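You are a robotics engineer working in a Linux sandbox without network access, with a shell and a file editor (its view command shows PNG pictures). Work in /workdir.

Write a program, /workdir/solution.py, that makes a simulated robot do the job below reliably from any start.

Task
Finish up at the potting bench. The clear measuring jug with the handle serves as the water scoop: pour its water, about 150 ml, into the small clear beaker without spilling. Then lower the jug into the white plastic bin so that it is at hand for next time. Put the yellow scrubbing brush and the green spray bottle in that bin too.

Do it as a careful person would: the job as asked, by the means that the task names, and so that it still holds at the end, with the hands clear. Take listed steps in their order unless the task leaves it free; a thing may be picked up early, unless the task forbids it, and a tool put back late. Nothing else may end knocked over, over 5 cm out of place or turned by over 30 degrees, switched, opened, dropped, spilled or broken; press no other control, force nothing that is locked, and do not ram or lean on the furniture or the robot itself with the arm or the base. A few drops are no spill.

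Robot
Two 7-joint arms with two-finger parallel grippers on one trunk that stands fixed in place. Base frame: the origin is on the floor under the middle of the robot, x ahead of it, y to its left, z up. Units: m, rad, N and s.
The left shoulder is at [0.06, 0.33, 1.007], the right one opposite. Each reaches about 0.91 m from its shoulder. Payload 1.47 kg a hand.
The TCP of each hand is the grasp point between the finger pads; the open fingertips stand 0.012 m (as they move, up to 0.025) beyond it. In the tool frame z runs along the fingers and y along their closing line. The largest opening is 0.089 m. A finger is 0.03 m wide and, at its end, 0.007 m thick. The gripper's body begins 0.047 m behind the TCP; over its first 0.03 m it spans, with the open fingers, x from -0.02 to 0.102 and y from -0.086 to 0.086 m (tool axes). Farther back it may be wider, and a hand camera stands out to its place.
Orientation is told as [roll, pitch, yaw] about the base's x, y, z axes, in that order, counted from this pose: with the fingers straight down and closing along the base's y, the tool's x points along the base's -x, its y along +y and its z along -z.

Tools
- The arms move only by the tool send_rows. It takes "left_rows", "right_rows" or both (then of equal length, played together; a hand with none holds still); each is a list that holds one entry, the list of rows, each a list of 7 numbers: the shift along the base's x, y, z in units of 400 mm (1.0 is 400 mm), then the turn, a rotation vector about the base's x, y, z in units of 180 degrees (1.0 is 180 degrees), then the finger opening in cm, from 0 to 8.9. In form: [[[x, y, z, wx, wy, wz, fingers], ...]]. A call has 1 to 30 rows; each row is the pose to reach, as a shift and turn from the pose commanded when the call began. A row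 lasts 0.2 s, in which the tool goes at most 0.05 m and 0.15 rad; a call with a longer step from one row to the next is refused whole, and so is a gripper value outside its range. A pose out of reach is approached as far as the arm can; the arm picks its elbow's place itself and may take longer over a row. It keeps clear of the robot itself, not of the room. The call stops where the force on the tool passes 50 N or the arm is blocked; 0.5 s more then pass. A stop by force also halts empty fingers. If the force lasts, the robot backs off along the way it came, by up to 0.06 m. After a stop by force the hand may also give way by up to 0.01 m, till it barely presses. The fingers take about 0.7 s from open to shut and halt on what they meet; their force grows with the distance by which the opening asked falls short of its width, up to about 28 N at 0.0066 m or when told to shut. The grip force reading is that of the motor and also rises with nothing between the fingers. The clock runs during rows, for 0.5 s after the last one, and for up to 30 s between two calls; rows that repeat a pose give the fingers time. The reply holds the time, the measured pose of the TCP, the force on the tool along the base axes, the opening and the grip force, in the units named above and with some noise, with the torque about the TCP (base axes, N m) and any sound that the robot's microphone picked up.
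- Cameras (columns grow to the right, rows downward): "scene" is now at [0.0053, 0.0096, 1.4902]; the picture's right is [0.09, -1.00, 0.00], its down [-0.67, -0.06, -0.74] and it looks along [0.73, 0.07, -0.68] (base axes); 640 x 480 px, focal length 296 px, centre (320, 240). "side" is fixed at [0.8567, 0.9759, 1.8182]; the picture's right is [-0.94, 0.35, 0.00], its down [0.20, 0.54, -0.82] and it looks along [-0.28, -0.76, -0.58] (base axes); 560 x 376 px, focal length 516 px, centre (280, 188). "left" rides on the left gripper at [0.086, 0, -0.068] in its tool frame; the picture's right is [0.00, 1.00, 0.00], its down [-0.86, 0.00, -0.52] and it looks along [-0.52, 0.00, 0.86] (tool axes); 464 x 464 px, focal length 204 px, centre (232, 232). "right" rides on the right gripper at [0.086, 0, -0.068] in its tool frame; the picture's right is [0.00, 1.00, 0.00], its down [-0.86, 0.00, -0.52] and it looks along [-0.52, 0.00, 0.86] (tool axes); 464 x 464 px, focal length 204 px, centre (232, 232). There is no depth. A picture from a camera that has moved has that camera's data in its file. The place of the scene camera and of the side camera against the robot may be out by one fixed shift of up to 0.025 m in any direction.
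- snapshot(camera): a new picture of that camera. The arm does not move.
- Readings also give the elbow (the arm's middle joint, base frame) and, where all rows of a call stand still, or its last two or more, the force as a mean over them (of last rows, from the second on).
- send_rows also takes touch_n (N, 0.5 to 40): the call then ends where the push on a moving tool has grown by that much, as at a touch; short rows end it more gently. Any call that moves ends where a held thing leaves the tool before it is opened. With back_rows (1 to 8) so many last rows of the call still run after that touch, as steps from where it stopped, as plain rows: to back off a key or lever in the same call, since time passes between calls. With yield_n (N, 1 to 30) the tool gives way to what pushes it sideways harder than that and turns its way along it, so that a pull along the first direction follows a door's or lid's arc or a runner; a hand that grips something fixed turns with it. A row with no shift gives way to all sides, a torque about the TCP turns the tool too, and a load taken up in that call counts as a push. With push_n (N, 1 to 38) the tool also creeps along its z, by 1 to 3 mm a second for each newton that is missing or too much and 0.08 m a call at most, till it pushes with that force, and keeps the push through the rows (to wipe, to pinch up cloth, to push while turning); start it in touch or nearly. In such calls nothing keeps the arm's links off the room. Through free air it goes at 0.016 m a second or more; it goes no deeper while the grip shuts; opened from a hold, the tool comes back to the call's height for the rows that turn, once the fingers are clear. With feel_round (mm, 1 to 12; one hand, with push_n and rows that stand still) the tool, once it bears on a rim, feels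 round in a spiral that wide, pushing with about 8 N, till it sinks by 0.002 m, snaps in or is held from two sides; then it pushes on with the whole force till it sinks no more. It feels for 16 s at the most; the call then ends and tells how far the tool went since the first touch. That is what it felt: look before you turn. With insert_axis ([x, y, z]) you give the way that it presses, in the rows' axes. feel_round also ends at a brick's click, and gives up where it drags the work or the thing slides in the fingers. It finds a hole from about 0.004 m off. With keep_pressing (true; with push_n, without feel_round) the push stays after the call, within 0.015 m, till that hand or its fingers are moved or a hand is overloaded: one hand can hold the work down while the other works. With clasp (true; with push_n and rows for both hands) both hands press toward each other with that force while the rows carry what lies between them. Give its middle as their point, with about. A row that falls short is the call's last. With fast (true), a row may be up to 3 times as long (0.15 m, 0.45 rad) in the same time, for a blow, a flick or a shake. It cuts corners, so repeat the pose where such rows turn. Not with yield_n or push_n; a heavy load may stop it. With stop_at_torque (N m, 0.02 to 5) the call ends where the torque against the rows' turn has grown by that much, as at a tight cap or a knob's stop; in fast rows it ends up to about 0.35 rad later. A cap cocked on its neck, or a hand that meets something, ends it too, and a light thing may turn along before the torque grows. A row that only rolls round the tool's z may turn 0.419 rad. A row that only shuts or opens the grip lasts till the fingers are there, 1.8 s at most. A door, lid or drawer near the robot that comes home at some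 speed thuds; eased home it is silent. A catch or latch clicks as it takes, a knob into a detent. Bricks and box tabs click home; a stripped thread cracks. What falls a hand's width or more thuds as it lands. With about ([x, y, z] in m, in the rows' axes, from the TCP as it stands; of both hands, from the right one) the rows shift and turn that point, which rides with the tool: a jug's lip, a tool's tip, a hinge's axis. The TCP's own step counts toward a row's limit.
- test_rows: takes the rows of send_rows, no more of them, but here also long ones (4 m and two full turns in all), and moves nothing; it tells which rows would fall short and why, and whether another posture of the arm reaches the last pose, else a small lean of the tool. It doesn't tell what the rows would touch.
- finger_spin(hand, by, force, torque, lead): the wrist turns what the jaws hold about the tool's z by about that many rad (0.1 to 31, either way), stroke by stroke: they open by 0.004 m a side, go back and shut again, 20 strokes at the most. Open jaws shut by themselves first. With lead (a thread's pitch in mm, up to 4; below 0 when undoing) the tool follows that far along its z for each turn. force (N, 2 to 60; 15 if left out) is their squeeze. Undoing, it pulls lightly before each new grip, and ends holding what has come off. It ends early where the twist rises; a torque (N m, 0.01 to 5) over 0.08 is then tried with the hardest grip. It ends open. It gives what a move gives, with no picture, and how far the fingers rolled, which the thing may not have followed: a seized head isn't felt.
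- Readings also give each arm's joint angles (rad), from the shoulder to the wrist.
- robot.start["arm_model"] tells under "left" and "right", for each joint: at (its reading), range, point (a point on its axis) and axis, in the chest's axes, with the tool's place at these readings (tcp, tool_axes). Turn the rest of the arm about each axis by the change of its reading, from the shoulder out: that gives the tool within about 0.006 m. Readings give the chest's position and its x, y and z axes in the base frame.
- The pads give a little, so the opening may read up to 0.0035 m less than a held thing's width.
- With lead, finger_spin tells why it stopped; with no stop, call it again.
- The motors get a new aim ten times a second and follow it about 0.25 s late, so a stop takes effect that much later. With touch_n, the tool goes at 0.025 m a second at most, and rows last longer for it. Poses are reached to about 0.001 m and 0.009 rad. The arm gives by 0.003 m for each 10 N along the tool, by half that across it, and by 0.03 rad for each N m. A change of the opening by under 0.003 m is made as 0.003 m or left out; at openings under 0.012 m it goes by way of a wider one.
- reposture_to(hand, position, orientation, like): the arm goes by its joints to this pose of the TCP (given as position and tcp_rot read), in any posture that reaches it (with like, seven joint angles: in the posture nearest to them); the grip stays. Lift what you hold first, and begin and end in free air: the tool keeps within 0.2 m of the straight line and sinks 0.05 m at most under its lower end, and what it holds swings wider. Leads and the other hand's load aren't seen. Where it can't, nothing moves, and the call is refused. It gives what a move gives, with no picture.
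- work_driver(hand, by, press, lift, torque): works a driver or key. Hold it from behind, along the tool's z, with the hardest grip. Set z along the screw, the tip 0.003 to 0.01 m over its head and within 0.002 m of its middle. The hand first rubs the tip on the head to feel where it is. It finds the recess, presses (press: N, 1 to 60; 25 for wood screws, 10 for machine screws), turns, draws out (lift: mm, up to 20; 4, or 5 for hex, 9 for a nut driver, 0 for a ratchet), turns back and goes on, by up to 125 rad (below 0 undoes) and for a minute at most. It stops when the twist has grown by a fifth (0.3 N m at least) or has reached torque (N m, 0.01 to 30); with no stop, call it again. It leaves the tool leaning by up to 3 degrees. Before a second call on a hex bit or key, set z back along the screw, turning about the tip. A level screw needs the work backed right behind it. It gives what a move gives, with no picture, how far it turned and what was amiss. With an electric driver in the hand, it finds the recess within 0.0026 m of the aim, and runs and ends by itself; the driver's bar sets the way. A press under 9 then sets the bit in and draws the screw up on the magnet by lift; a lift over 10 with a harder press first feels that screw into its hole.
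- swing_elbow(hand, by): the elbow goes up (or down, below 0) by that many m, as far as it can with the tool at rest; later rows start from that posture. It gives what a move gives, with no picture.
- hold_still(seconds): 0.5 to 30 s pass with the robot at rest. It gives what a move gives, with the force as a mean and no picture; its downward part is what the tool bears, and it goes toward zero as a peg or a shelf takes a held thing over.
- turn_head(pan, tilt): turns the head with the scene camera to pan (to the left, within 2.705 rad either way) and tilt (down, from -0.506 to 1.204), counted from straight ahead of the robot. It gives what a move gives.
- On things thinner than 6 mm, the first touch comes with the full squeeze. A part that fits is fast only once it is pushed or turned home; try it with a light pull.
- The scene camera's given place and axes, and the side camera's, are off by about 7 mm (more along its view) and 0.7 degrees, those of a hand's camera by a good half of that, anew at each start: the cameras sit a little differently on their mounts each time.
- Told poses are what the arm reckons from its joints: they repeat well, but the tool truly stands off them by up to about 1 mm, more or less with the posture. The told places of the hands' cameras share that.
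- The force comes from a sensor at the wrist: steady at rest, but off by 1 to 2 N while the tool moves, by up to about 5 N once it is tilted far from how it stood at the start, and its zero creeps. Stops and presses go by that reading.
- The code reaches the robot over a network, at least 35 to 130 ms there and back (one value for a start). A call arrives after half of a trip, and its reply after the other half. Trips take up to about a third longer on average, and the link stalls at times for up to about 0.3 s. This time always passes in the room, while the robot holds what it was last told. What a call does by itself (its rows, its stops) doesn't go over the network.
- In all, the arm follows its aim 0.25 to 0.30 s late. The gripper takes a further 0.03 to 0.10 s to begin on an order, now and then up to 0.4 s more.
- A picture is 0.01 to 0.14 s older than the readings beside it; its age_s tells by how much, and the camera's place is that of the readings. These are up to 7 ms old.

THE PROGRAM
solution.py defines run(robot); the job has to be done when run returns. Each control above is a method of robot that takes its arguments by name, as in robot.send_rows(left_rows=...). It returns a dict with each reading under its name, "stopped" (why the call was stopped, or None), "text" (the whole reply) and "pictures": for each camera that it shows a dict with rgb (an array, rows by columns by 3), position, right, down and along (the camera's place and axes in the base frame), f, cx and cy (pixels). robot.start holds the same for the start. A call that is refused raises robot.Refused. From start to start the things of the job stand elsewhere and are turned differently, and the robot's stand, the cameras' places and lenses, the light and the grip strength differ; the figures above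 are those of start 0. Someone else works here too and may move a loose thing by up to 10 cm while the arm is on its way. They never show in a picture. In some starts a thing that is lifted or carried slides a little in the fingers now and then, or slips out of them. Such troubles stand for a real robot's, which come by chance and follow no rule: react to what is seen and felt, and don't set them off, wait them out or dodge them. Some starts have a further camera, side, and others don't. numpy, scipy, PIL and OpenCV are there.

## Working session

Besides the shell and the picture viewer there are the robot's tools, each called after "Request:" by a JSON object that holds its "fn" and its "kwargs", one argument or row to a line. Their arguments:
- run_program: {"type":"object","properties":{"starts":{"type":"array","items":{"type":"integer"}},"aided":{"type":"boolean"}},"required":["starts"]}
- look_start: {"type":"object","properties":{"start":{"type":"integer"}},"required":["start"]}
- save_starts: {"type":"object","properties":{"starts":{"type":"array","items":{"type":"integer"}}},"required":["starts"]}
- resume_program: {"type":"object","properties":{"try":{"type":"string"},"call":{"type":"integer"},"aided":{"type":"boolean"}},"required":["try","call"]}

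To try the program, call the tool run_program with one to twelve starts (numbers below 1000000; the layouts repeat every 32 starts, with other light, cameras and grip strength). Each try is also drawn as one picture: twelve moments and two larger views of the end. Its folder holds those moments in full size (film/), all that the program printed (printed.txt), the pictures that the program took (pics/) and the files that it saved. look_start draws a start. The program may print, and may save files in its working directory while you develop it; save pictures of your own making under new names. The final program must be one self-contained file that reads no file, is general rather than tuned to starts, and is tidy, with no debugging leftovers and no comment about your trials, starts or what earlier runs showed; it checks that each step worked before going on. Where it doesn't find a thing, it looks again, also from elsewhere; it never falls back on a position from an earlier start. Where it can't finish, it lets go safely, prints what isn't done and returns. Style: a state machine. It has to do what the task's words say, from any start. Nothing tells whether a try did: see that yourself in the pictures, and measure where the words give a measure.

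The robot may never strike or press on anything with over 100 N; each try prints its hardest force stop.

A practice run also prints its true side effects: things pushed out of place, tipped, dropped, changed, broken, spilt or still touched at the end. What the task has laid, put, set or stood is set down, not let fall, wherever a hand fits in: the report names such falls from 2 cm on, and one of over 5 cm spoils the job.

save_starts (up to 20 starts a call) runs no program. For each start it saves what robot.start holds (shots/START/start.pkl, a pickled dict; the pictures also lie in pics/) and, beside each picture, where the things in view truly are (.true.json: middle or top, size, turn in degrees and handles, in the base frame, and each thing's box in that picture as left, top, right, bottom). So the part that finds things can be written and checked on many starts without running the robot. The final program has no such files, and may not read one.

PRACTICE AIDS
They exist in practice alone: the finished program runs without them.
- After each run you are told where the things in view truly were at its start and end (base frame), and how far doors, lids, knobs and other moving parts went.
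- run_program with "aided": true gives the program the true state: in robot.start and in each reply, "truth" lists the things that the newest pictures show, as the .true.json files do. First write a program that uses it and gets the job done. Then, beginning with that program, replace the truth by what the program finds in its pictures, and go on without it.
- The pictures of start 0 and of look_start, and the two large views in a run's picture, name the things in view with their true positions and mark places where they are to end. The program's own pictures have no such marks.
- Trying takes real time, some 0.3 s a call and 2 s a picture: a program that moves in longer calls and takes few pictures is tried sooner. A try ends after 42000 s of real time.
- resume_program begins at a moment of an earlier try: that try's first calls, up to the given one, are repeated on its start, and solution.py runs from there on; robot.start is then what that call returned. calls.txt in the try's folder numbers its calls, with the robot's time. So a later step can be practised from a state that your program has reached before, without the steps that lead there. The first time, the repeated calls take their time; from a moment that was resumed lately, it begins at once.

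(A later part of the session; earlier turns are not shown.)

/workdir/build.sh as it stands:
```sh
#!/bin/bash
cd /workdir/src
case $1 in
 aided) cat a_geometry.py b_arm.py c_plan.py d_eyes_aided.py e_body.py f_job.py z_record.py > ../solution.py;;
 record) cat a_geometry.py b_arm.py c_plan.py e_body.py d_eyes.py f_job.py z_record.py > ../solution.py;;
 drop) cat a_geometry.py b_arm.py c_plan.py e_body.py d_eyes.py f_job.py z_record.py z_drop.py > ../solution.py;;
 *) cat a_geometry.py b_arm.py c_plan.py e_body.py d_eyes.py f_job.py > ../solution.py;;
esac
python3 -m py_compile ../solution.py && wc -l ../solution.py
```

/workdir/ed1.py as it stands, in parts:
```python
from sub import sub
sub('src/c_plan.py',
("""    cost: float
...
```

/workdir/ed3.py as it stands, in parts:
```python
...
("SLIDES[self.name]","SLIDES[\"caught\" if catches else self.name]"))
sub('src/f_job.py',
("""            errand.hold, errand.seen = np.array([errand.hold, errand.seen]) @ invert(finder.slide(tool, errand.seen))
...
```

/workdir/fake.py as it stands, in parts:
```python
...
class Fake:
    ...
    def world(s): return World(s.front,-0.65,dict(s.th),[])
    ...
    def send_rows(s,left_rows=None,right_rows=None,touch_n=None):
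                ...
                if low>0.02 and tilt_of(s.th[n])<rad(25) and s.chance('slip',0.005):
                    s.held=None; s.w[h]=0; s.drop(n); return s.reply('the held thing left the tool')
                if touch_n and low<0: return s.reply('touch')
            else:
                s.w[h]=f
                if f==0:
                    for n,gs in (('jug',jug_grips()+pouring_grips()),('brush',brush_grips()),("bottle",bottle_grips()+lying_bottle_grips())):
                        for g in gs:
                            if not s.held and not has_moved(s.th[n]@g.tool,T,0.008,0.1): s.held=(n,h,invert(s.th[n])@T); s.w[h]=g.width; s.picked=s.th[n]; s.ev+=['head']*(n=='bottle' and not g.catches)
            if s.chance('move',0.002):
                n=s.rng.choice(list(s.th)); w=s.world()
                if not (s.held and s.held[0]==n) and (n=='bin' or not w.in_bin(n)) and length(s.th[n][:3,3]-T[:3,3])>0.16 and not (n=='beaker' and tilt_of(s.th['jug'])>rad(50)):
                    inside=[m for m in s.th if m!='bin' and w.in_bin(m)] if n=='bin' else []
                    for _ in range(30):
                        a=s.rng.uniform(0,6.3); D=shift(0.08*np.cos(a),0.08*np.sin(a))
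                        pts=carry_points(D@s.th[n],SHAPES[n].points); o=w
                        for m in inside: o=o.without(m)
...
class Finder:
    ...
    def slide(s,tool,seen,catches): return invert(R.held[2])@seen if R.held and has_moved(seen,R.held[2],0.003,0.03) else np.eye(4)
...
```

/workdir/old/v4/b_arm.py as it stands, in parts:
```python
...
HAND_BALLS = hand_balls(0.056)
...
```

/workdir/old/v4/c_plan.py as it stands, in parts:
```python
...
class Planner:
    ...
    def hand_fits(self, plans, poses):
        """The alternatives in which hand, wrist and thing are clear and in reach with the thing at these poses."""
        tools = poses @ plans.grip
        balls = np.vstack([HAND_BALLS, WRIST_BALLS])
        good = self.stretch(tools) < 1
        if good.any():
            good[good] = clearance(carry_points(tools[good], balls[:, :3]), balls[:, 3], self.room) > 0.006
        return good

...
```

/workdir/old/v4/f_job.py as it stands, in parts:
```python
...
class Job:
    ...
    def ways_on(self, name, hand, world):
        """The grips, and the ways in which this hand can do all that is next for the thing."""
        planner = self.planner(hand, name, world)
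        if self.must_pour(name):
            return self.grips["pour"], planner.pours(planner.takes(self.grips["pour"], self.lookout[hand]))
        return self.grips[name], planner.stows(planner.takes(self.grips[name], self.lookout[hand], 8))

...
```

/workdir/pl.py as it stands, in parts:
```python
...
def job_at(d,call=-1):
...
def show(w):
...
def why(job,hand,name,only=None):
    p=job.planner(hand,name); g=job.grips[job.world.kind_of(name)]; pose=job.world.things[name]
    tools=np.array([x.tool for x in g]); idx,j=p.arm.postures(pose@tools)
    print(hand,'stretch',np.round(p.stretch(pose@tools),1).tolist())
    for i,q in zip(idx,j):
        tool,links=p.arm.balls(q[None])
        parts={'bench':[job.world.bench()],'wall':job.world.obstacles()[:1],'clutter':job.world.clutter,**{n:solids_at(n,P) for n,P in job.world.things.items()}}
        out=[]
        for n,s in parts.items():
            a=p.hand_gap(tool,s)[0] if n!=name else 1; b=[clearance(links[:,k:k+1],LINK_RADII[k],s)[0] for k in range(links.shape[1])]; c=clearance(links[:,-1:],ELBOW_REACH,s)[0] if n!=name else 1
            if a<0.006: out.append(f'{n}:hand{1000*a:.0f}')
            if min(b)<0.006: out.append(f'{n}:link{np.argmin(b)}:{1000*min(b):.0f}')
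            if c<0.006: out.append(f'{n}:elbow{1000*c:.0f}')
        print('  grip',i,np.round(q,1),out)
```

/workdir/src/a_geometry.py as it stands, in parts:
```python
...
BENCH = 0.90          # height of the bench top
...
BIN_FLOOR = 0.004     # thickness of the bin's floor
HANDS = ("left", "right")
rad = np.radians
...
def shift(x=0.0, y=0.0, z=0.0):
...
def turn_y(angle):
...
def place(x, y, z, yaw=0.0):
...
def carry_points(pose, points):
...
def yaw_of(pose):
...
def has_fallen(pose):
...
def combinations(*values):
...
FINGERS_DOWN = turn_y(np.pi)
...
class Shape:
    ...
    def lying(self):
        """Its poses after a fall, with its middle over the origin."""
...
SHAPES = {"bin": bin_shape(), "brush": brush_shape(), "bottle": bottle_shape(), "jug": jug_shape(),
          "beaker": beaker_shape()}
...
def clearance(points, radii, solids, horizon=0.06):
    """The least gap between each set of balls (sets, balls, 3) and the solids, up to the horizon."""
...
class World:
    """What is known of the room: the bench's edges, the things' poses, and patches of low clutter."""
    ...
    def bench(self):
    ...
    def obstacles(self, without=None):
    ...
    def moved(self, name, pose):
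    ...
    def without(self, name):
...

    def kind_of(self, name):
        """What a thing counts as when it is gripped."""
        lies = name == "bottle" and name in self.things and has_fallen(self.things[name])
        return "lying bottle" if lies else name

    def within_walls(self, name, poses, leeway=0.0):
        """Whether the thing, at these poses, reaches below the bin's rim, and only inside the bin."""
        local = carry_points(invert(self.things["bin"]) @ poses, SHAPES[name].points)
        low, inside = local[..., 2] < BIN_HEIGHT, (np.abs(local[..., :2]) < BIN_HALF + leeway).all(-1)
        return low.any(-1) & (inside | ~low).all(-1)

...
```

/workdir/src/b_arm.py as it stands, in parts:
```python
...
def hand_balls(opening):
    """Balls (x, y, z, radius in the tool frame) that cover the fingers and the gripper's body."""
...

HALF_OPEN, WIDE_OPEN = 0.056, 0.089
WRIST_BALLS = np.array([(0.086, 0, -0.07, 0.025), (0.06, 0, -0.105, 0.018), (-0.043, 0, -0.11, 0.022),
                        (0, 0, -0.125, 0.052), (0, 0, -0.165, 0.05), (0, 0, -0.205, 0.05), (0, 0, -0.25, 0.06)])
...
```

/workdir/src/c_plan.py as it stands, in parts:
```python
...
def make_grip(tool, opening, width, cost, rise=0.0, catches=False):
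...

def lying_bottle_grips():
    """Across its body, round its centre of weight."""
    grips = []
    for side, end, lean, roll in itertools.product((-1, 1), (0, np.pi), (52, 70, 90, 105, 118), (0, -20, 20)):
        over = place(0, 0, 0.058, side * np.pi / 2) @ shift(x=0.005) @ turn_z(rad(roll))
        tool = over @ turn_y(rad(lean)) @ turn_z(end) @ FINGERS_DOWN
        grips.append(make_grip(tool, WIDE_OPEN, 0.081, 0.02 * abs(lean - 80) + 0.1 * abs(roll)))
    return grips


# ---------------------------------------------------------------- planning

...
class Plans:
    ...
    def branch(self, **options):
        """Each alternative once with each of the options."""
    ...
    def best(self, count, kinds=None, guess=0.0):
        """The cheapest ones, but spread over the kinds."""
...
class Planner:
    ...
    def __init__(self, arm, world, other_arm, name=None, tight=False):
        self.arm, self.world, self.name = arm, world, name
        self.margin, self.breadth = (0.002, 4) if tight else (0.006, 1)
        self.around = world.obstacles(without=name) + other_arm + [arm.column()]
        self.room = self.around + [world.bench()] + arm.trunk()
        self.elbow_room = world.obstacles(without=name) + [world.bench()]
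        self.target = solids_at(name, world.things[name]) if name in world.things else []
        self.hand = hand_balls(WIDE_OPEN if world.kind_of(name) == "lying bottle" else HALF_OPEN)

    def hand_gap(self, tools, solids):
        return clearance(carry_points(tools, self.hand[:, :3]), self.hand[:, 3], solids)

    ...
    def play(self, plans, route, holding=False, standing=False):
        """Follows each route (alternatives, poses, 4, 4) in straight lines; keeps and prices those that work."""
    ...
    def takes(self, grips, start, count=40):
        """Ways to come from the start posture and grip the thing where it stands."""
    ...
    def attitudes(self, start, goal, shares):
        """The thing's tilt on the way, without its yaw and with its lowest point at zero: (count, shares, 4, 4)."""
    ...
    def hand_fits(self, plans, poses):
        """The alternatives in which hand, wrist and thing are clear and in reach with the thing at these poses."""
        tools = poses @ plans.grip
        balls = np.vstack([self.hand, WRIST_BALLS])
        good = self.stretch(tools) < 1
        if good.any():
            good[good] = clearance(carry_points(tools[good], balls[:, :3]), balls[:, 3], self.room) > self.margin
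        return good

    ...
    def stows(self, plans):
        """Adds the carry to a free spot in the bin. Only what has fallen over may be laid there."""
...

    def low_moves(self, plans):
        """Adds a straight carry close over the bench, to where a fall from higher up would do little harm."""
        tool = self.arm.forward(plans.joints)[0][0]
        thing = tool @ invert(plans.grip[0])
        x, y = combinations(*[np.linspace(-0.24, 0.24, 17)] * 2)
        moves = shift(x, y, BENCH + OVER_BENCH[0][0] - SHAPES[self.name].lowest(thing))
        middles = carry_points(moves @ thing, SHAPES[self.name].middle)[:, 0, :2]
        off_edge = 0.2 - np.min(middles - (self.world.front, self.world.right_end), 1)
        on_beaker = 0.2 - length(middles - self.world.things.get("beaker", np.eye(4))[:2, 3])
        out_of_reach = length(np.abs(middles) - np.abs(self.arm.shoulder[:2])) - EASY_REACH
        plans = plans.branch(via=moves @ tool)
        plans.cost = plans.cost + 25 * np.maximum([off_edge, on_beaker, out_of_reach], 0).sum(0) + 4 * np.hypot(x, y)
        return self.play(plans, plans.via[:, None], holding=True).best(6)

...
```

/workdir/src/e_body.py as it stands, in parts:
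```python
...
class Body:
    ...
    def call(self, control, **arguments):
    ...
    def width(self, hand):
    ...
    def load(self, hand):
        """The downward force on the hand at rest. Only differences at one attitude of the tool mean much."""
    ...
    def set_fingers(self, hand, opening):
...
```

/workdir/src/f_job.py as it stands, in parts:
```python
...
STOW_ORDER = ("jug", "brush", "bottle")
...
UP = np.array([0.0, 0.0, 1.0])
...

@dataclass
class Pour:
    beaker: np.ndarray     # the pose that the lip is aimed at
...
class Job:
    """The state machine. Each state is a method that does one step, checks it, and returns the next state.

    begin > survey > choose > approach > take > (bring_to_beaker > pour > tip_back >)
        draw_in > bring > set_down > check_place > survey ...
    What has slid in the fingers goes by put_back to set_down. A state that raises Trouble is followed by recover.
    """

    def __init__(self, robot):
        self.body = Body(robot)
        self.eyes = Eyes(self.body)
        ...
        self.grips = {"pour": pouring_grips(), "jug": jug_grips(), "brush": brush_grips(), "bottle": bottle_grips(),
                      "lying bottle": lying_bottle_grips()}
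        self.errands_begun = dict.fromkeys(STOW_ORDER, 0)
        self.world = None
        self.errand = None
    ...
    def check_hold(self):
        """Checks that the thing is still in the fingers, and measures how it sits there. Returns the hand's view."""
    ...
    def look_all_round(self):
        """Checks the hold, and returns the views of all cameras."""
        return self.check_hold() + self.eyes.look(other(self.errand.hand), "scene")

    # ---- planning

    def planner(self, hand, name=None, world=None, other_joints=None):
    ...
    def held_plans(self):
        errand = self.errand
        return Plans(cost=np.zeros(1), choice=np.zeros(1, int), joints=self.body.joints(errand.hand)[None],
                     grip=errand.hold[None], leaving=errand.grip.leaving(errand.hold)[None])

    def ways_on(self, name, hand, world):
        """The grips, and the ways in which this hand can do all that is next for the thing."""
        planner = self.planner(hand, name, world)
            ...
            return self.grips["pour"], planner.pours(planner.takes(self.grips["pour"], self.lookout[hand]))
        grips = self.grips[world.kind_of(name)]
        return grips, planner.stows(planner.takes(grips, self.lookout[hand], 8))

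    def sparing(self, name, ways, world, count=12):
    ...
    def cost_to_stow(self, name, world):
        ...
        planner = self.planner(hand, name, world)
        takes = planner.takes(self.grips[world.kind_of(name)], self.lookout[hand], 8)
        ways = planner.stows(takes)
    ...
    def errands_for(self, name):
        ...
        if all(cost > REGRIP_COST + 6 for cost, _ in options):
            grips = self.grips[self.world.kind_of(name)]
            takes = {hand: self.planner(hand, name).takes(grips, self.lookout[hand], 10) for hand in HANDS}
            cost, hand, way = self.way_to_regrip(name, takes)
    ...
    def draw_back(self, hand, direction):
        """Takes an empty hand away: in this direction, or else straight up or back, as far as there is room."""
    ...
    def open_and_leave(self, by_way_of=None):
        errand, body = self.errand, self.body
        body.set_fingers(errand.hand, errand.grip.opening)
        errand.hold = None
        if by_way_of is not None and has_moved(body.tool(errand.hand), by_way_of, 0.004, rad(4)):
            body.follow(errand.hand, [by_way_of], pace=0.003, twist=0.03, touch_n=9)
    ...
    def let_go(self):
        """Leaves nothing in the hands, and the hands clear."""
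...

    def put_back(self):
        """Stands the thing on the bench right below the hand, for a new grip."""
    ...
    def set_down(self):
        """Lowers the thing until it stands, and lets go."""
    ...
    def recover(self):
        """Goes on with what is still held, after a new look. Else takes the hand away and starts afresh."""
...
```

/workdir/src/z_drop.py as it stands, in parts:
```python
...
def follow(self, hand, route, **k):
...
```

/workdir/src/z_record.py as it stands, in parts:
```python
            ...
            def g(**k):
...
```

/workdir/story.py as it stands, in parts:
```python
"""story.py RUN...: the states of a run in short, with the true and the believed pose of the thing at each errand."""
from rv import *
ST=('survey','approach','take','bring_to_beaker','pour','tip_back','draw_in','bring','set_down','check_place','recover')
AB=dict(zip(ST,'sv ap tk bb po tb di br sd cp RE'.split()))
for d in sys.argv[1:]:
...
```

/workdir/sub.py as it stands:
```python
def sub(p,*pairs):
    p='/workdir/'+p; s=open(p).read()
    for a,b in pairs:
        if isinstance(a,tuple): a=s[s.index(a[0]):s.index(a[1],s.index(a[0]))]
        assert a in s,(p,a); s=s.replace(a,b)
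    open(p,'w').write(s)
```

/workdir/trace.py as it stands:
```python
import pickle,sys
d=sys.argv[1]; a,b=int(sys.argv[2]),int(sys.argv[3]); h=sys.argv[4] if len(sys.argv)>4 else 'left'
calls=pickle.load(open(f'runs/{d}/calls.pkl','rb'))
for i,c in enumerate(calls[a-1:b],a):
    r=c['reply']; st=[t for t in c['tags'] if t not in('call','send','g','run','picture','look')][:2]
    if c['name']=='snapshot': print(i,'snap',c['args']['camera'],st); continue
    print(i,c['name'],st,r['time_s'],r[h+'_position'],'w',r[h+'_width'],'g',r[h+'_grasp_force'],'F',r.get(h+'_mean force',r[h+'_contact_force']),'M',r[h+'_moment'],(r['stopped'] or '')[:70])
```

```bash
cd /workdir && export OMP_NUM_THREADS=1 && python3 - <<'E'
from sub import sub
sub('src/a_geometry.py',(('    def kind_of(self, name):','    def within_walls('),''))
sub('src/b_arm.py',('HALF_OPEN, WIDE_OPEN = 0.056, 0.089\n','HALF_OPEN = 0.056\nHAND_BALLS = hand_balls(HALF_OPEN)\n'))
sub('src/c_plan.py',
 (('def lying_bottle_grips():','# ---------------------------------------------------------------- planning'),'''def raising_grips():
    """For a bottle that lies on its side: by the collar, with the fingertips just clear of the bench."""
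    return [make_grip(place(0, 0, 0.157, side * np.pi / 2) @ turn_y(rad(lean)) @ FINGERS_DOWN @ shift(z=-back),
                      0.046, 0.032, 0.05 * (90 - lean))
            for side in (-1, 1) for lean, back in ((90, 0.012), (76, 0.015))]


'''),
 ('        self.hand = hand_balls(WIDE_OPEN if world.kind_of(name) == "lying bottle" else HALF_OPEN)\n',''),
 ('carry_points(tools, self.hand[:, :3]), self.hand[:, 3], solids)','carry_points(tools, HAND_BALLS[:, :3]), HAND_BALLS[:, 3], solids)'),
 ('np.vstack([self.hand, WRIST_BALLS])','np.vstack([HAND_BALLS, WRIST_BALLS])'),
 ('''    def low_moves(self, plans):''','''    def stands_up(self, plans):
        """Adds the move that raises a lying thing to a stand, while its foot bears on the bench and may slide."""
        pose, shares = self.world.things[self.name], np.linspace(0, 1, 9)[1:]
        x, y, swing = combinations(*[np.linspace(-0.12, 0.12, 5)] * 2, rad(np.arange(-150, 151, 30)))[..., None]
        paths = place(pose[0, 3] + shares * x, pose[1, 3] + shares * y, BENCH + BIN_FLOOR,
                      yaw_of(pose) + shares * swing) @ self.attitudes(pose[None], np.eye(4)[None], shares)
        effort = (8 * np.hypot(x, y) + 0.5 * np.abs(swing))[:, 0] + 25 * self.near_edge(paths[:, -1, :2, 3])
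        plans = plans.branch(path=paths, goal=paths[:, -1], effort=effort)
        plans.cost, plans.route = plans.cost + plans.effort, plans.path @ plans.grip[:, None]
        plans = self.play(plans, plans.route, holding=True)
        return self.play(plans, plans.goal[:, None] @ plans.leaving) if len(plans) else plans

    def near_edge(self, spots):
        """By how much these spots (x, y) are too near the bench's edge for a thing that may topple."""
        return np.maximum(0.2 - np.min(spots - (self.world.front, self.world.right_end), 1), 0)

    def low_moves(self, plans):'''),
 ('''        off_edge = 0.2 - np.min(middles - (self.world.front, self.world.right_end), 1)
''',''),
 ('''        plans.cost = plans.cost + 25 * np.maximum([off_edge, on_beaker, out_of_reach], 0).sum(0) + 4 * np.hypot(x, y)
''','''        harm = self.near_edge(middles) + np.maximum(on_beaker, 0) + np.maximum(out_of_reach, 0)
        plans.cost = plans.cost + 25 * harm + 4 * np.hypot(x, y)
'''),
)
sub('src/f_job.py',
 ('"lying bottle": lying_bottle_grips()}','"raise": raising_grips()}'),
 ('''        grips = self.grips[world.kind_of(name)]
        return grips, planner.stows(planner.takes(grips, self.lookout[hand], 8))
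''','''        if must_stand_up(name, world):
            return self.grips["raise"], planner.stands_up(planner.takes(self.grips["raise"], self.lookout[hand], 8))
        return self.grips[name], planner.stows(planner.takes(self.grips[name], self.lookout[hand], 8))
'''),
 ('planner.takes(self.grips[world.kind_of(name)], self.lookout[hand], 8)','planner.takes(self.grips[name], self.lookout[hand], 8)'),
 ('''            grips = self.grips[self.world.kind_of(name)]
''','''            grips = self.grips[name]
'''),
 ('''@dataclass
class Pour:''','''def must_stand_up(name, world):
    """The bottle is too heavy to be carried level by its collar, and too wide to be held by its body."""
    return name == "bottle" and has_fallen(world.things[name])


@dataclass
class Pour:'''),
 ('''        errand = self.errand
        if errand.spot is not None:
            return self.bring
        if self.must_pour''','''        errand = self.errand
        if must_stand_up(errand.name, self.world):
            return self.stand_up
        if errand.spot is not None:
            return self.bring
        if self.must_pour'''),
 ('''        self.check_hold()
        body.follow(errand.hand, [shift(z=0.025)''','''        self.check_hold()
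        if must_stand_up(errand.name, self.world):
            return self.stand_up
        body.follow(errand.hand, [shift(z=0.025)'''),
 ('''    def put_back(self):''','''    def stand_up(self):
        """Raises the lying bottle onto its foot, for a new grip."""
        errand = self.errand
        ways = self.planner(errand.hand, errand.name).stands_up(self.held_plans())
        if not len(ways):
            self.let_go()
            return self.survey
        way = ways.best(1)[0]
        errand.goal = errand.spot = way.goal
        self.body.follow(errand.hand, way.route, pace=0.008, twist=0.05)
        return self.set_down

    def put_back(self):'''),
 ('''    What has slid in the fingers goes by put_back to set_down. A state that raises Trouble is followed by recover.
''','''    What has slid in the fingers goes by put_back to set_down, and a fallen bottle by stand_up.
    A state that raises Trouble is followed by recover.
'''),
)
sub('fake.py',('lying_bottle_grips()','raising_grips()'),("n=='bottle' and not g.catches","n=='bottle' and g.width<0.03"))
sub('pl.py',('g=job.grips[job.world.kind_of(name)]','g=job.grips[only or name]'))
sub('story.py',("'check_place','recover')","'check_place','recover','put_back','stand_up')"),("sd cp RE'","sd cp RE PB SU'"))
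E
./build.sh; cat src/z_record.py; cat rv.py | head -30; grep -ln resume *.py src/*.py
```

```text
2020 ../solution.py


_run = run
def run(robot):
    import pickle, inspect, time
    log=[]; calls=[]; fits=[]
    def state():
        e=job.errand
        return dict(errand=e and dict(name=e.name,hand=e.hand,hold=e.hold,grip=e.grip.tool,seen=e.seen,goal=e.goal),world=job.world and dict(vars(job.world)))
    class Spy:
        start=robot.start; Refused=robot.Refused
        def __getattr__(s,n):
            f=getattr(robot,n)
            def g(**k):
                tags=[fr.function for fr in inspect.stack(0)[1:10]]; t0=time.time()
                try: r=f(**k)
                except robot.Refused as why:
                    print('refused',len(calls),n,str(why)[:90]); raise
                calls.append(dict(name=n,args=k,tags=tags,reply={a:b for a,b in r.items() if a not in('pictures',)},wall=(t0,time.time()),**state()))
                if n=='snapshot':
                    pics={c:{**p,'rgb':cv2.imencode('.png',p['rgb'])[1]} for c,p in r['pictures'].items()}
                    log.append(dict(call=len(calls),tags=tags,camera=k['camera'],pictures=pics,truth=r.get('truth'),readings={a:b for a,b in job.body.readings.items() if a not in('pictures','truth','text','arm_model')},
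                        cams=job.world and {c:dict(vars(v)) for c,v in job.eyes.cameras.items()},**state()))
                return r
            return g
    shows,slide=Finder.shows,Finder.slide
    def shows2(s,pose):
        if inspect.stack(0)[1].function!='slide': fits.append(dict(call=len(calls),kind=inspect.stack(0)[1].function,name=s.name,pose=pose,q=s.quality(pose),views=len(s.sights)))
        return shows(s,pose)
    def slide2(s,tool,seen,catches):
        D=slide(s,tool,seen,catches)
        fits.append(dict(call=len(calls),kind='hold',name=s.name,pose=tool@D@invert(job.errand.hold),slide=D,q=s.quality(tool@D@invert(seen)),views=len(s.sights))); return D
    Finder.shows,Finder.slide=shows2,slide2
    job=Job(Spy())
    try: job.run()
    finally:
        pickle.dump((robot.start,log),open('log.pkl','wb')); pickle.dump(calls,open('calls.pkl','wb')); pickle.dump(fits,open('fits.pkl','wb'))
"""Helpers to replay the perception of a recorded run (solution.py namespace from src)."""
import pickle, json, glob, time, sys
exec(''.join(open(f'/workdir/src/{f}.py').read() for f in ('a_geometry','b_arm','c_plan','e_body','d_eyes','f_job')))
np.set_printoptions(precision=3,suppress=True,linewidth=200)
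from ld import load_log
from PIL import Image
from mont import mont
NAMES={'measuring jug':('jug',-0.015),'lab beaker':('beaker',0.002),'linen basket':('bin',0),'bench brush':('brush',0),'plant mister':('bottle',0.0075)}
TN={v[0]:k for k,v in NAMES.items()}
CEN={'jug':(0.015,0,0.0725),'brush':(0,0,0.042),'bottle':(-0.0075,0,0.1125),'bin':(0,0,.05),'beaker':(-0.002,0,.0475)}; HAN={'jug':(0.0955,0,0.08),'brush':(-0.0098,0,0.075)}
def true_things(lst):
    out={}
    for t in lst:
        if t['name'] in NAMES:
            n,dx=NAMES[t['name']]; out[n]=place(t['centre'][0],t['centre'][1],t.get('foot_top_z',[BENCH])[0],rad(t['yaw']))@shift(dx,0,0)
    return out
def tool_of(r,hand):
    pose = shift(*r[hand + "_position"]); pose[:3, :3] = Rotation.from_euler("xyz", r[hand + "_tcp_rot"]).as_matrix()
    return pose @ FINGERS_DOWN
def view_of(e,C):
    c=e['camera']; return View(e['pic'],C[c],None if c=='scene' else (tool_of(e['readings'],c),e['readings'][c+'_width']))
def errs(n,P,t):
    o=[np.round((carry_points(P,np.array([CEN[n]]))[0]-t['centre'])*1000).astype(int)]
    if n in HAN: o.append(np.round((carry_points(P,np.array([HAN[n]]))[0]-t['handles'][0])*1000).astype(int))
    return np.hstack(o+[round(np.degrees(tilt_of(P)))-t.get('tilt',0)])
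def short(n,P,truth):
    t=[t for t in truth or [] if t['name']==TN[n]]
    if P is None: return 'None'
    if not t: return '?'
    a=errs(n,P,t[0]); return f'{np.abs(a[:-1]).max()}/{a[-1]}'
```

```bash
cd /workdir && export OMP_NUM_THREADS=1 && cat > su1.py <<'E'
from pl import *
rng=np.random.default_rng(1)
for d in ['016_start16','017_start0','017_start28','017_start25']:
    job,calls=job_at(d); w=job.world
    for k in range(13):
        if k:
            while True:
                P=place(rng.uniform(w.front+0.12,w.wall-0.12),rng.uniform(-0.1,0.5),BENCH,rng.uniform(-3.14,3.14))@SHAPES['bottle'].lying()[rng.integers(2)]
                if clearance(carry_points(P,SHAPES['bottle'].points)[None],0.0,w.obstacles(without='bottle'))[0]>0.002 and not w.within_walls('bottle',P): break
            job.world=w.moved('bottle',P)
        elif 'bottle' not in w.things or not has_fallen(w.things['bottle']): continue
        P=job.world.things['bottle']; t=time.time(); o=[]
        for tight in (False,True):
            job.tight=tight
            for h in HANDS:
                tk=job.planner(h,'bottle').takes(job.grips['raise'],job.lookout[h],8); ways=job.ways_on('bottle',h,job.world)[1]
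                o.append(f"{h[0]} {len(tk)}/{len(ways)}"+(f" {ways.cost.min():.1f}" if len(ways) else ''))
        print(d,k,'collar',carry_points(P,np.array([[0,0,.157]]))[0,:2],'head dir',round(np.degrees(np.arctan2(P[1,2],P[0,2]))),o,f'{time.time()-t:.1f}s',flush=True)
E
timeout 550 python3 su1.py
```

```text
016_start16 1 collar [0.617 0.175] head dir 28 ['l 6/179 1.8', 'r 0/0', 'l 6/195 1.8', 'r 0/0'] 2.1s
016_start16 2 collar [0.606 0.273] head dir 100 ['l 8/335 2.6', 'r 0/0', 'l 14/624 2.6', 'r 0/0'] 2.3s
016_start16 3 collar [0.703 0.108] head dir 14 ['l 0/0', 'r 0/0', 'l 0/0', 'r 0/0'] 0.1s
016_start16 4 collar [0.608 0.143] head dir -42 ['l 5/244 2.1', 'r 0/0', 'l 5/251 2.1', 'r 0/0'] 1.7s
016_start16 5 collar [0.495 0.057] head dir -180 ['l 8/121 3.6', 'r 8/18 5.3', 'l 12/196 3.6', 'r 12/33 5.3'] 1.9s
016_start16 6 collar [0.572 0.235] head dir 83 ['l 8/298 2.0', 'r 0/0', 'l 13/542 2.0', 'r 0/0'] 2.6s
016_start16 7 collar [0.683 0.217] head dir -170 ['l 8/0', 'r 0/0', 'l 9/0', 'r 0/0'] 0.3s
016_start16 8 collar [0.453 0.258] head dir -143 ['l 8/435 2.4', 'r 4/0', 'l 14/717 2.4', 'r 4/0'] 2.7s
016_start16 9 collar [0.717 0.08 ] head dir 32 ['l 0/0', 'r 0/0', 'l 0/0', 'r 0/0'] 0.1s
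016_start16 10 collar [0.614 0.378] head dir 143 ['l 8/0', 'r 0/0', 'l 12/0', 'r 0/0'] 0.5s
016_start16 11 collar [0.804 0.32 ] head dir 13 ['l 0/0', 'r 0/0', 'l 0/0', 'r 0/0'] 0.1s
016_start16 12 collar [0.743 0.385] head dir -135 ['l 6/0', 'r 0/0', 'l 6/0', 'r 0/0'] 0.2s
017_start0 1 collar [0.765 0.41 ] head dir 12 ['l 0/0', 'r 0/0', 'l 0/0', 'r 0/0'] 0.1s
017_start0 2 collar [0.543 0.224] head dir 52 ['l 8/171 3.0', 'r 0/0', 'l 11/212 3.0', 'r 0/0'] 2.0s
017_start0 3 collar [0.764 0.363] head dir -131 ['l 6/0', 'r 0/0', 'l 6/0', 'r 0/0'] 0.3s
017_start0 4 collar [0.507 0.372] head dir 166 ['l 8/295 3.1', 'r 0/0', 'l 10/329 3.1', 'r 0/0'] 1.7s
017_start0 5 collar [0.525 0.182] head dir 92 ['l 8/44 3.2', 'r 0/0', 'l 12/101 3.2', 'r 0/0'] 1.5s
017_start0 6 collar [0.562 0.36 ] head dir 145 ['l 8/211 3.1', 'r 0/0', 'l 11/255 3.1', 'r 0/0'] 1.7s
017_start0 7 collar [0.733 0.263] head dir -158 ['l 8/0', 'r 0/0', 'l 12/0', 'r 0/0'] 0.3s
017_start0 8 collar [0.597 0.344] head dir -19 ['l 5/333 2.4', 'r 0/0', 'l 5/340 2.4', 'r 0/0'] 1.9s
017_start0 9 collar [0.664 0.276] head dir 32 ['l 5/104 2.0', 'r 0/0', 'l 5/115 2.0', 'r 0/0'] 1.4s
017_start0 10 collar [0.545 0.031] head dir 12 ['l 0/0', 'r 0/0', 'l 0/0', 'r 0/0'] 0.1s
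017_start0 11 collar [0.567 0.202] head dir -100 ['l 0/0', 'r 0/0', 'l 0/0', 'r 0/0'] 0.1s
017_start0 12 collar [0.785 0.377] head dir 3 ['l 0/0', 'r 0/0', 'l 0/0', 'r 0/0'] 0.1s
017_start28 1 collar [0.84  0.269] head dir -90 ['l 0/0', 'r 0/0', 'l 0/0', 'r 0/0'] 0.1s
017_start28 2 collar [0.581 0.183] head dir -13 ['l 6/399 4.2', 'r 0/0', 'l 6/401 4.2', 'r 0/0'] 2.1s
017_start28 3 collar [0.735 0.383] head dir 16 ['l 0/0', 'r 0/0', 'l 0/0', 'r 0/0'] 0.1s
017_start28 4 collar [0.822 0.189] head dir -36 ['l 0/0', 'r 0/0', 'l 0/0', 'r 0/0'] 0.1s
017_start28 5 collar [0.691 0.102] head dir 35 ['l 0/0', 'r 0/0', 'l 0/0', 'r 0/0'] 0.1s
017_start28 6 collar [0.514 0.357] head dir 158 ['l 8/431 2.9', 'r 0/0', 'l 10/438 2.9', 'r 0/0'] 1.7s
017_start28 7 collar [0.902 0.26 ] head dir -20 ['l 0/0', 'r 0/0', 'l 0/0', 'r 0/0'] 0.1s
017_start28 8 collar [0.637 0.179] head dir 69 ['l 8/242 1.7', 'r 0/0', 'l 11/366 1.7', 'r 0/0'] 2.0s
017_start28 9 collar [0.771 0.161] head dir 47 ['l 0/0', 'r 0/0', 'l 0/0', 'r 0/0'] 0.1s
017_start28 10 collar [0.597 0.307] head dir -111 ['l 8/215 2.0', 'r 0/0', 'l 14/385 2.0', 'r 0/0'] 1.8s
017_start28 11 collar [0.696 0.414] head dir 137 ['l 7/0', 'r 0/0', 'l 15/0', 'r 0/0'] 0.3s
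017_start28 12 collar [0.676 0.155] head dir -44 ['l 0/0', 'r 0/0', 'l 0/0', 'r 0/0'] 0.1s
017_start25 0 collar [0.577 0.182] head dir 94 ['l 8/185 7.2', 'r 0/0', 'l 13/319 7.2', 'r 0/0'] 2.3s
017_start25 1 collar [0.63  0.121] head dir -165 ['l 8/0', 'r 5/0', 'l 10/0', 'r 5/0'] 0.5s
017_start25 2 collar [0.644 0.422] head dir 174 ['l 7/0', 'r 0/0', 'l 7/0', 'r 0/0'] 0.4s
017_start25 3 collar [0.529 0.369] head dir -179 ['l 6/112 3.8', 'r 0/0', 'l 6/113 3.8', 'r 0/0'] 1.1s
017_start25 4 collar [0.508 0.435] head dir -76 ['l 8/214 5.2', 'r 0/0', 'l 12/327 5.2', 'r 0/0'] 1.6s
017_start25 5 collar [0.651 0.31 ] head dir 102 ['l 8/193 2.6', 'r 0/0', 'l 13/329 2.6', 'r 0/0'] 1.7s
017_start25 6 collar [0.556 0.265] head dir -65 ['l 8/416 1.6', 'r 0/0', 'l 9/476 1.6', 'r 0/0'] 2.6s
017_start25 7 collar [0.81  0.037] head dir 94 ['l 0/0', 'r 0/0', 'l 0/0', 'r 0/0'] 0.1s
017_start25 8 collar [0.566 0.338] head dir 10 ['l 8/502 3.2', 'r 0/0', 'l 9/574 3.2', 'r 0/0'] 2.9s
017_start25 9 collar [0.651 0.128] head dir -105 ['l 0/0', 'r 0/0', 'l 0/0', 'r 0/0'] 0.1s
017_start25 10 collar [0.793 0.328] head dir 34 ['l 0/0', 'r 0/0', 'l 0/0', 'r 0/0'] 0.1s
017_start25 11 collar [0.548 0.263] head dir 4 ['l 8/588 3.8', 'r 0/0', 'l 9/596 3.8', 'r 0/0'] 3.2s
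017_start25 12 collar [0.695 0.307] head dir 102 ['l 8/85 3.0', 'r 0/0', 'l 15/167 3.0', 'r 0/0'] 1.1s
```

```bash
cd /workdir && export OMP_NUM_THREADS=1 && python3 - <<'E'
from sub import sub
sub('src/c_plan.py',('((90, 0.012), (76, 0.015))]','((90, 0.012), (76, 0.015), (103, 0.013))]'),('0.05 * (90 - lean))','0.05 * abs(90 - lean))'),
 ("x, y, swing = combinations(*[np.linspace(-0.12, 0.12, 5)] * 2, rad(np.arange(-150, 151, 30)))[..., None]",
  "x, y, swing = combinations((-0.24, -0.16, -0.08, 0, 0.08), np.linspace(-0.16, 0.16, 5),\n                                   rad(np.arange(-150, 151, 30)))[..., None]"))
E
timeout 550 python3 su1.py | awk '{print}' | cut -c1-150 | grep -v "'l 0/0', 'r 0/0', 'l 0/0', 'r 0/0'" | wc -l;  timeout 550 python3 su1.py | grep -c "/[1-9]"
cat > src/z_resume.py <<'E'


_recorded = run
def run(robot):
    import pickle, glob
    for d in sorted(glob.glob('/workdir/runs/01[67]_*')):
        calls = pickle.load(open(d + '/calls.pkl', 'rb'))
        hits = [c for c in calls if c['reply'].get('time_s') is not None and abs(c['reply']['time_s'] - robot.start['time_s']) < 0.5
                and np.allclose(c['reply'].get('left_position', 9), robot.start['left_position'], atol=0.001)
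                and np.allclose(c['reply'].get('right_position', 9), robot.start['right_position'], atol=0.001)]
        if hits: break
    first, log = pickle.load(open(d + '/log.pkl', 'rb')); print('resumed', d)
    now = dict(robot.start)
    class R:
        start = first; Refused = robot.Refused
        def __getattr__(s, n): return getattr(robot, n)
    def begin(self):
        self.body.readings.update(now)
        self.body.fingers = {hand: self.body.width(hand) for hand in HANDS}
        self.world = World(**hits[0]['world'])
        for c, v in log[-1]['cams'].items(): vars(self.eyes.cameras[c]).update(v)
        self.times_emptied, self.water_out = 1, 1.5
        e = hits[0]['errand']; name = e['name'] if e else RESUME_NAME
        self.stowed = set(STOW_ORDER[:STOW_ORDER.index(name)]); self.errands_begun[name] = 1
        self.world = self.world.without(name)
        if e:
            self.body.set_fingers(e['hand'], 0.056); self.draw_back(e['hand'], UP)
        return self.survey
    Job.begin = begin
    _recorded(R())
RESUME_NAME = 'bottle'
E
python3 - <<'E'
from sub import sub
sub('build.sh',(' drop)',' resume) cat a_geometry.py b_arm.py c_plan.py e_body.py d_eyes.py f_job.py z_record.py z_resume.py > ../solution.py;;\n drop)'))
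E
./build.sh resume; sed -n 105,112p runs/016_start16/calls.txt | cut -c1-150; sed -n 158,163p runs/017_start0/calls.txt | cut -c1-150;  sed -n 252,257p runs/017_start28/calls.txt | cut -c1-150
```

```text
37
33
2089 ../solution.py
105 201.1 s send_rows
106 202.7 s hold_still
107 202.8 s snapshot
108 207.3 s send_rows
109 208.9 s hold_still
110 210.2 s send_rows
111 211.3 s hold_still
112 214.5 s send_rows
158 283.9 s send_rows
159 285.1 s hold_still
160 286.6 s hold_still
161 288.2 s send_rows
162 289.3 s hold_still
163 291.7 s send_rows
252 445.3 s send_rows
253 446.3 s hold_still
254 447.9 s hold_still
255 449.0 s send_rows
256 450.1 s hold_still
257 452.4 s send_rows
```

Request:
{"fn": "resume_program", "kwargs": {
  "try": "016_start16",
  "call": 109,
  "aided": true
}}

```text
start 16: the program ran to its end; ended at 223 s after 9 calls; force stops 0; side effects: none; picture: runs/018_start16/film.png
truly, at the start (base frame, m): measuring jug middle [0.445, 0.275, 0.972], turned 68.0 degrees; lab beaker middle [0.405, -0.068, 0.947], turned 40.0 degrees; linen basket middle [0.734, -0.18, 0.95], turned -75.0 degrees; bench brush middle [0.398, -0.276, 0.942], turned 94.0 degrees; plant mister middle [0.705, 0.287, 1.012], turned -12.0 degrees; plant mister trigger middle [0.675, 0.293, 1.08], turned to -0.0 degrees (shut 0.0, open 20.0)
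truly, at the end (base frame, m): measuring jug middle [0.651, -0.162, 0.976], turned 146.0 degrees; lab beaker middle [0.405, -0.068, 0.947], turned 40.0 degrees; linen basket middle [0.734, -0.18, 0.95], turned -75.0 degrees; bench brush middle [0.828, -0.223, 0.946], turned -165.0 degrees; plant mister middle [0.727, 0.335, 0.922], turned -30.0 degrees
truly, parts that move: plant mister trigger turns from 0 (shut) to 20 (open) degrees: -0 at the start, -0 to -0 on the way, -0 at the end
resumed /workdir/runs/016_start16
Not done: the spray bottle is not in the bin (no hand could take it there).
```

```bash
cd /workdir && export OMP_NUM_THREADS=1 && cat > su2.py <<'E'
from pl import *
job,calls=job_at(sys.argv[1]); show(job.world)
for h in HANDS: why(job,h,'bottle','raise')
E
python3 su2.py 018_start16
```

```text
  bin [ 0.737 -0.182  0.9  ] yaw 105 tilt 0 axis [0. 0. 1.]
  brush [ 0.83  -0.223  0.904] yaw -165 tilt 0 axis [0. 0. 1.]
  jug [ 0.664 -0.17   0.904] yaw 142 tilt 0 axis [0. 0. 1.]
  beaker [ 0.406 -0.067  0.9  ] yaw 161 tilt 0 axis [0. 0. 1.]
  front 0.3460000000000002 end -0.6999999999999997 [(array([0.636, 0.585, 0.92 ]), array([0.105, 0.12 , 0.02 ]))]Traceback (most recent call last):
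  File "/workdir/su2.py", line 3, in <module>
    for h in HANDS: why(job,h,'bottle','raise')
                    ~~~^^^^^^^^^^^^^^^^^^^^^^^^
  File "/workdir/pl.py", line 14, in why
    p=job.planner(hand,name); g=job.grips[only or name]; pose=job.world.things[name]
                                                              ~~~~~~~~~~~~~~~~^^^^^^
KeyError: 'bottle'
```

Request:
{"fn": "resume_program", "kwargs": {
  "try": "017_start25",
  "call": 227,
  "aided": true
}}

```text
start 25: the program crashed; ended at 471 s after 0 calls; force stops 0; side effects: linen basket was pushed out of place; picture: runs/019_start25/film.png
truly, at the start (base frame, m): measuring jug middle [0.489, 0.347, 0.972], turned 135.0 degrees; lab beaker middle [0.389, -0.089, 0.947], turned -115.0 degrees; linen basket middle [0.696, -0.057, 0.95], turned 0.0 degrees; bench brush middle [0.554, -0.363, 0.942], turned 120.0 degrees; plant mister middle [0.795, 0.357, 1.012], turned -41.0 degrees
truly, at the end (base frame, m): measuring jug middle [0.294, 0.332, 0.048], turned -23.0 degrees; lab beaker middle [0.389, -0.089, 0.947], turned -115.0 degrees; linen basket middle [0.613, -0.051, 0.95], turned 12.0 degrees; bench brush middle [0.637, -0.283, 0.926], turned 172.0 degrees; plant mister middle [0.607, 0.301, 0.923], turned 158.0 degrees
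truly, parts that move: plant mister trigger turns from 0 (shut) to 20 (open) degrees: -0 at the start, -0 to -0 on the way, -0 at the end
resumed /workdir/runs/017_start7
Traceback (most recent call last):
  File "solution.py", line 2088, in run
    _recorded(R())
    ~~~~~~~~~^^^^^
  File "solution.py", line 2056, in run
    try: job.run()
         ~~~~~~~^^
  File "solution.py", line 1550, in run
    state = state()
  File "solution.py", line 2078, in begin
    self.world = World(**hits[0]['world'])
                         ~~~~^^^
IndexError: list index out of range
```

```bash
cd /workdir && export OMP_NUM_THREADS=1 && cat > su2.py <<'E'
from pl import *
d=sys.argv[1]
job,calls=job_at(d); fits=pickle.load(open(f'runs/{d}/fits.pkl','rb'))
f=[f for f in fits if f['name']=='bottle'][-1]; print(f['q'],f['kind'])
job.world=job.world.moved('bottle',f['pose']); show(job.world)
print('collar',carry_points(f['pose'],np.array([[0,0,.157]])))
for h in HANDS:
    why(job,h,'bottle','raise')
    tk=job.planner(h,'bottle').takes(job.grips['raise'],job.lookout[h],8); print(len(tk),len(job.ways_on('bottle',h,job.world)[1]))
E
python3 su2.py 018_start16; python3 - <<'E'
import pickle
calls=pickle.load(open('/workdir/runs/017_start25/calls.pkl','rb'))
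last=None
for i,c in enumerate(calls,1):
    for t in c['reply'].get('truth') or []:
        if t['name']=='linen basket':
            k=(round(t['centre'][0],2),round(t['centre'][1],2))
            if k!=last: print(i,c['reply'].get('time_s'),t['centre'],t['yaw']); last=k
print(calls[226]['reply'].get('time_s'),calls[226]['name'])
E
sed -n 220,228p runs/017_start25/calls.txt; ls runs/019_start25
```

```text
0.6434440378079417 anywhere
  bin [ 0.737 -0.182  0.9  ] yaw 105 tilt 0 axis [0. 0. 1.]
  brush [ 0.83  -0.223  0.904] yaw -165 tilt 0 axis [0. 0. 1.]
  jug [ 0.664 -0.17   0.904] yaw 142 tilt 0 axis [0. 0. 1.]
  beaker [ 0.406 -0.067  0.9  ] yaw 161 tilt 0 axis [0. 0. 1.]
  bottle [0.683 0.237 0.936] yaw -30 tilt 97 axis [ 0.491  0.863 -0.116]
  front 0.3460000000000002 end -0.6999999999999997 [(array([0.636, 0.585, 0.92 ]), array([0.105, 0.12 , 0.02 ]))]
collar [[0.76  0.373 0.917]]
left stretch [1.3, 1.7, 0.9, 1.5, 1.9, 1.2]
  grip 2 [-0.3  1.   0.6  0.7 -0.6  1.5  1.2] ['bench:hand6']
  grip 2 [-0.4  1.1  1.1  0.7 -1.   1.6  1.3] ['bench:hand6']
  grip 2 [ 0.2  1.  -0.7  0.7  0.4  1.5  0.9] ['bench:hand6']
  grip 2 [ 0.2  1.  -0.5  0.8  0.3  1.4  0.9] ['bench:hand6']
  grip 2 [-0.1  0.9  0.2  0.8 -0.3  1.4  1.1] ['bench:hand6']
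  grip 2 [-0.   0.9  0.   0.8 -0.1  1.4  1. ] ['bench:hand6']
  grip 2 [-0.2  1.   0.5  0.7 -0.5  1.5  1.2] ['bench:hand6']
0 0
right stretch [4.4, 5.0, 3.7, 4.2, 4.9, 3.6]
0 0
1 1.2 [0.696, -0.057, 0.95] 0.0
190 407.4 [0.613, -0.051, 0.95] 12.0
245 514.5 [0.62, -0.168, 0.95] 6.0
None snapshot
220 463.4 s hold_still
221 465.0 s send_rows
222 468.7 s reposture_to
223 470.8 s send_rows
224 473.6 s send_rows
225 473.7 s snapshot
226 473.8 s snapshot
227 473.8 s snapshot
228 483.2 s reposture_to
calls.pkl
calls.txt
film
film.png
fits.pkl
log.pkl
pics
printed.txt
solution.py
```

```bash
cd /workdir && export OMP_NUM_THREADS=1 && timeout 200 python3 trace.py 017_start25 172 192 left 2>&1 | cut -c1-220
```

```text
172 hold_still ['set_fingers', 'follow'] 375.3 [0.6416, 0.2755, 1.1959] w 0.0889 g 0.0 F [0.35, -0.19, -5.21] M [-0.11, -0.17, -0.06] 
173 send_rows ['set_fingers', 'follow'] 377.9 [0.6419, 0.2761, 1.1962] w 0.0578 g 26.0 F [0.18, 0.06, -0.92] M [-0.09, -0.08, -0.09] 
174 hold_still ['set_fingers', 'follow'] 378.9 [0.6419, 0.2759, 1.1962] w 0.0578 g 25.8 F [0.13, 0.03, 0.15] M [-0.08, -0.09, -0.12] 
175 hold_still ['recover', '<module>'] 380.4 [0.6419, 0.2759, 1.1962] w 0.0578 g 25.6 F [0.14, 0.01, 0.15] M [-0.09, -0.08, -0.1] 
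176 snap left ['check_hold', 'look_all_round']
177 snap right ['look_all_round', 'recover']
178 snap scene ['look_all_round', 'recover']
179 send_rows ['follow', 'follow'] 390.1 [0.6174, 0.0222, 1.1968] w 0.0578 g 26.0 F [0.5, -0.1, -5.2] M [-0.15, -0.01, -0.09] 
180 snap left ['check_hold', 'look_all_round']
181 snap right ['look_all_round', 'bring']
182 snap scene ['look_all_round', 'bring']
183 send_rows ['follow', 'follow'] 396.8 [0.6188, 0.0218, 1.0926] w 0.0578 g 26.1 F [0.1, -0.1, -5.1] M [-0.14, -0.01, -0.08] 
184 hold_still ['load', 'lower_until_borne'] 398.4 [0.6188, 0.0218, 1.0926] w 0.0578 g 25.5 F [0.11, -0.12, -5.06] M [-0.15, 0.01, -0.08] 
185 send_rows ['lower_until_borne', 'set_down'] 400.0 [0.6183, 0.0223, 1.0882] w 0.0578 g 25.4 F [0.3, -0.1, -2.5] M [-0.14, 0.05, -0.07] stopped in row 5 (left hand): the force on the tool changed by as much
186 send_rows ['lower_until_borne', 'set_down'] 400.8 [0.6183, 0.0223, 1.0882] w 0.0578 g 25.7 F [0.2, -0.1, -1.4] M [-0.13, 0.08, -0.07] 
187 hold_still ['load', 'lower_until_borne'] 402.3 [0.6183, 0.0223, 1.0882] w 0.0578 g 25.8 F [0.26, -0.09, -0.73] M [-0.15, 0.07, -0.09] 
188 send_rows ['set_fingers', 'open_and_leave'] 404.0 [0.6184, 0.0223, 1.0882] w 0.0578 g 26.1 F [0.27, -0.19, -2.98] M [-0.16, 0.06, -0.07] 
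189 hold_still ['set_fingers', 'open_and_leave'] 405.0 [0.6184, 0.0223, 1.0882] w 0.0578 g 25.7 F [0.2, -0.16, -3.72] M [-0.16, 0.07, -0.09] 
190 send_rows ['follow', 'follow'] 407.4 [0.4914, 0.0107, 1.1144] w 0.0578 g 26.0 F [0.5, -0.3, -5.2] M [-0.15, 0.02, -0.05] 
191 snap left ['check_place', '<module>']
192 send_rows ['follow', 'follow'] 410.3 [0.492, 0.0107, 1.2451] w 0.0578 g 25.7 F [0.3, -0.2, -5.2] M [-0.15, 0.0, -0.07] 
```

Request:
{"fn": "resume_program", "kwargs": {
  "try": "017_start25",
  "call": 224,
  "aided": true
}}

```text
start 25: the program crashed; ended at 470 s after 0 calls; force stops 0; side effects: linen basket was pushed out of place; picture: runs/020_start25/film.png
truly, at the start (base frame, m): measuring jug middle [0.489, 0.347, 0.972], turned 135.0 degrees; lab beaker middle [0.389, -0.089, 0.947], turned -115.0 degrees; linen basket middle [0.696, -0.057, 0.95], turned 0.0 degrees; bench brush middle [0.554, -0.363, 0.942], turned 120.0 degrees; plant mister middle [0.795, 0.357, 1.012], turned -41.0 degrees
truly, at the end (base frame, m): measuring jug middle [0.294, 0.332, 0.048], turned -23.0 degrees; lab beaker middle [0.389, -0.089, 0.947], turned -115.0 degrees; linen basket middle [0.613, -0.051, 0.95], turned 12.0 degrees; bench brush middle [0.637, -0.283, 0.926], turned 172.0 degrees; plant mister middle [0.607, 0.301, 0.923], turned 158.0 degrees
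truly, parts that move: plant mister trigger turns from 0 (shut) to 20 (open) degrees: -0 at the start, -0 to -0 on the way, -0 at the end
resumed /workdir/runs/017_start7
Traceback (most recent call last):
  File "solution.py", line 2088, in run
    _recorded(R())
    ~~~~~~~~~^^^^^
  File "solution.py", line 2056, in run
    try: job.run()
         ~~~~~~~^^
  File "solution.py", line 1550, in run
    state = state()
  File "solution.py", line 2078, in begin
    self.world = World(**hits[0]['world'])
                         ~~~~^^^
IndexError: list index out of range
```

```bash
cd /workdir && export OMP_NUM_THREADS=1 && python3 - <<'E'
from sub import sub
sub('src/f_job.py',("        body.set_fingers(errand.hand, errand.grip.opening)\n        errand.hold = None\n",
"        body.set_fingers(errand.hand, max(errand.grip.opening, min(body.width(errand.hand) + 0.012, 0.089)))\n        errand.hold = None\n"))
sub('src/z_resume.py',(("    for d in sorted(glob","    first, log ="),"""    d, at, name = open('/workdir/resume.txt').read().split(); d = '/workdir/runs/' + d
    hits = [pickle.load(open(d + '/calls.pkl', 'rb'))[int(at) - 1]]
"""),("e = hits[0]['errand']; name = e['name'] if e else RESUME_NAME","e = hits[0]['errand']"),("RESUME_NAME = 'bottle'\n",""),
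("        self.body.readings.update(now)\n","        self.body.readings.update(now); self.body.call('hold_still', seconds=0.5)\n"))
E
cat src/z_resume.py; ./build.sh resume; echo "017_start25 224 bottle" > resume.txt
```

```text
_recorded = run
def run(robot):
    import pickle, glob
    d, at, name = open('/workdir/resume.txt').read().split(); d = '/workdir/runs/' + d
    hits = [pickle.load(open(d + '/calls.pkl', 'rb'))[int(at) - 1]]
    first, log = pickle.load(open(d + '/log.pkl', 'rb')); print('resumed', d)
    now = dict(robot.start)
    class R:
        start = first; Refused = robot.Refused
        def __getattr__(s, n): return getattr(robot, n)
    def begin(self):
        self.body.readings.update(now); self.body.call('hold_still', seconds=0.5)
        self.body.fingers = {hand: self.body.width(hand) for hand in HANDS}
        self.world = World(**hits[0]['world'])
        for c, v in log[-1]['cams'].items(): vars(self.eyes.cameras[c]).update(v)
        self.times_emptied, self.water_out = 1, 1.5
        e = hits[0]['errand']
        self.stowed = set(STOW_ORDER[:STOW_ORDER.index(name)]); self.errands_begun[name] = 1
        self.world = self.world.without(name)
        if e:
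            self.body.set_fingers(e['hand'], 0.056); self.draw_back(e['hand'], UP)
        return self.survey
    Job.begin = begin
    _recorded(R())
2084 ../solution.py
```

```bash
cd /workdir && export OMP_NUM_THREADS=1 && python3 - <<'E'
from sub import sub
sub('src/f_job.py',("        body.set_fingers(errand.hand, max(errand.grip.opening, min(body.width(errand.hand) + 0.012, 0.089)))\n",
"        if body.set_fingers(errand.hand, errand.grip.opening) > errand.grip.opening + 0.004:\n            body.set_fingers(errand.hand, WIDE_OPEN)\n"))
sub('src/b_arm.py',('HALF_OPEN = 0.056\n','HALF_OPEN, WIDE_OPEN = 0.056, 0.089\n'))
E
./build.sh resume
```

```text
2085 ../solution.py
```

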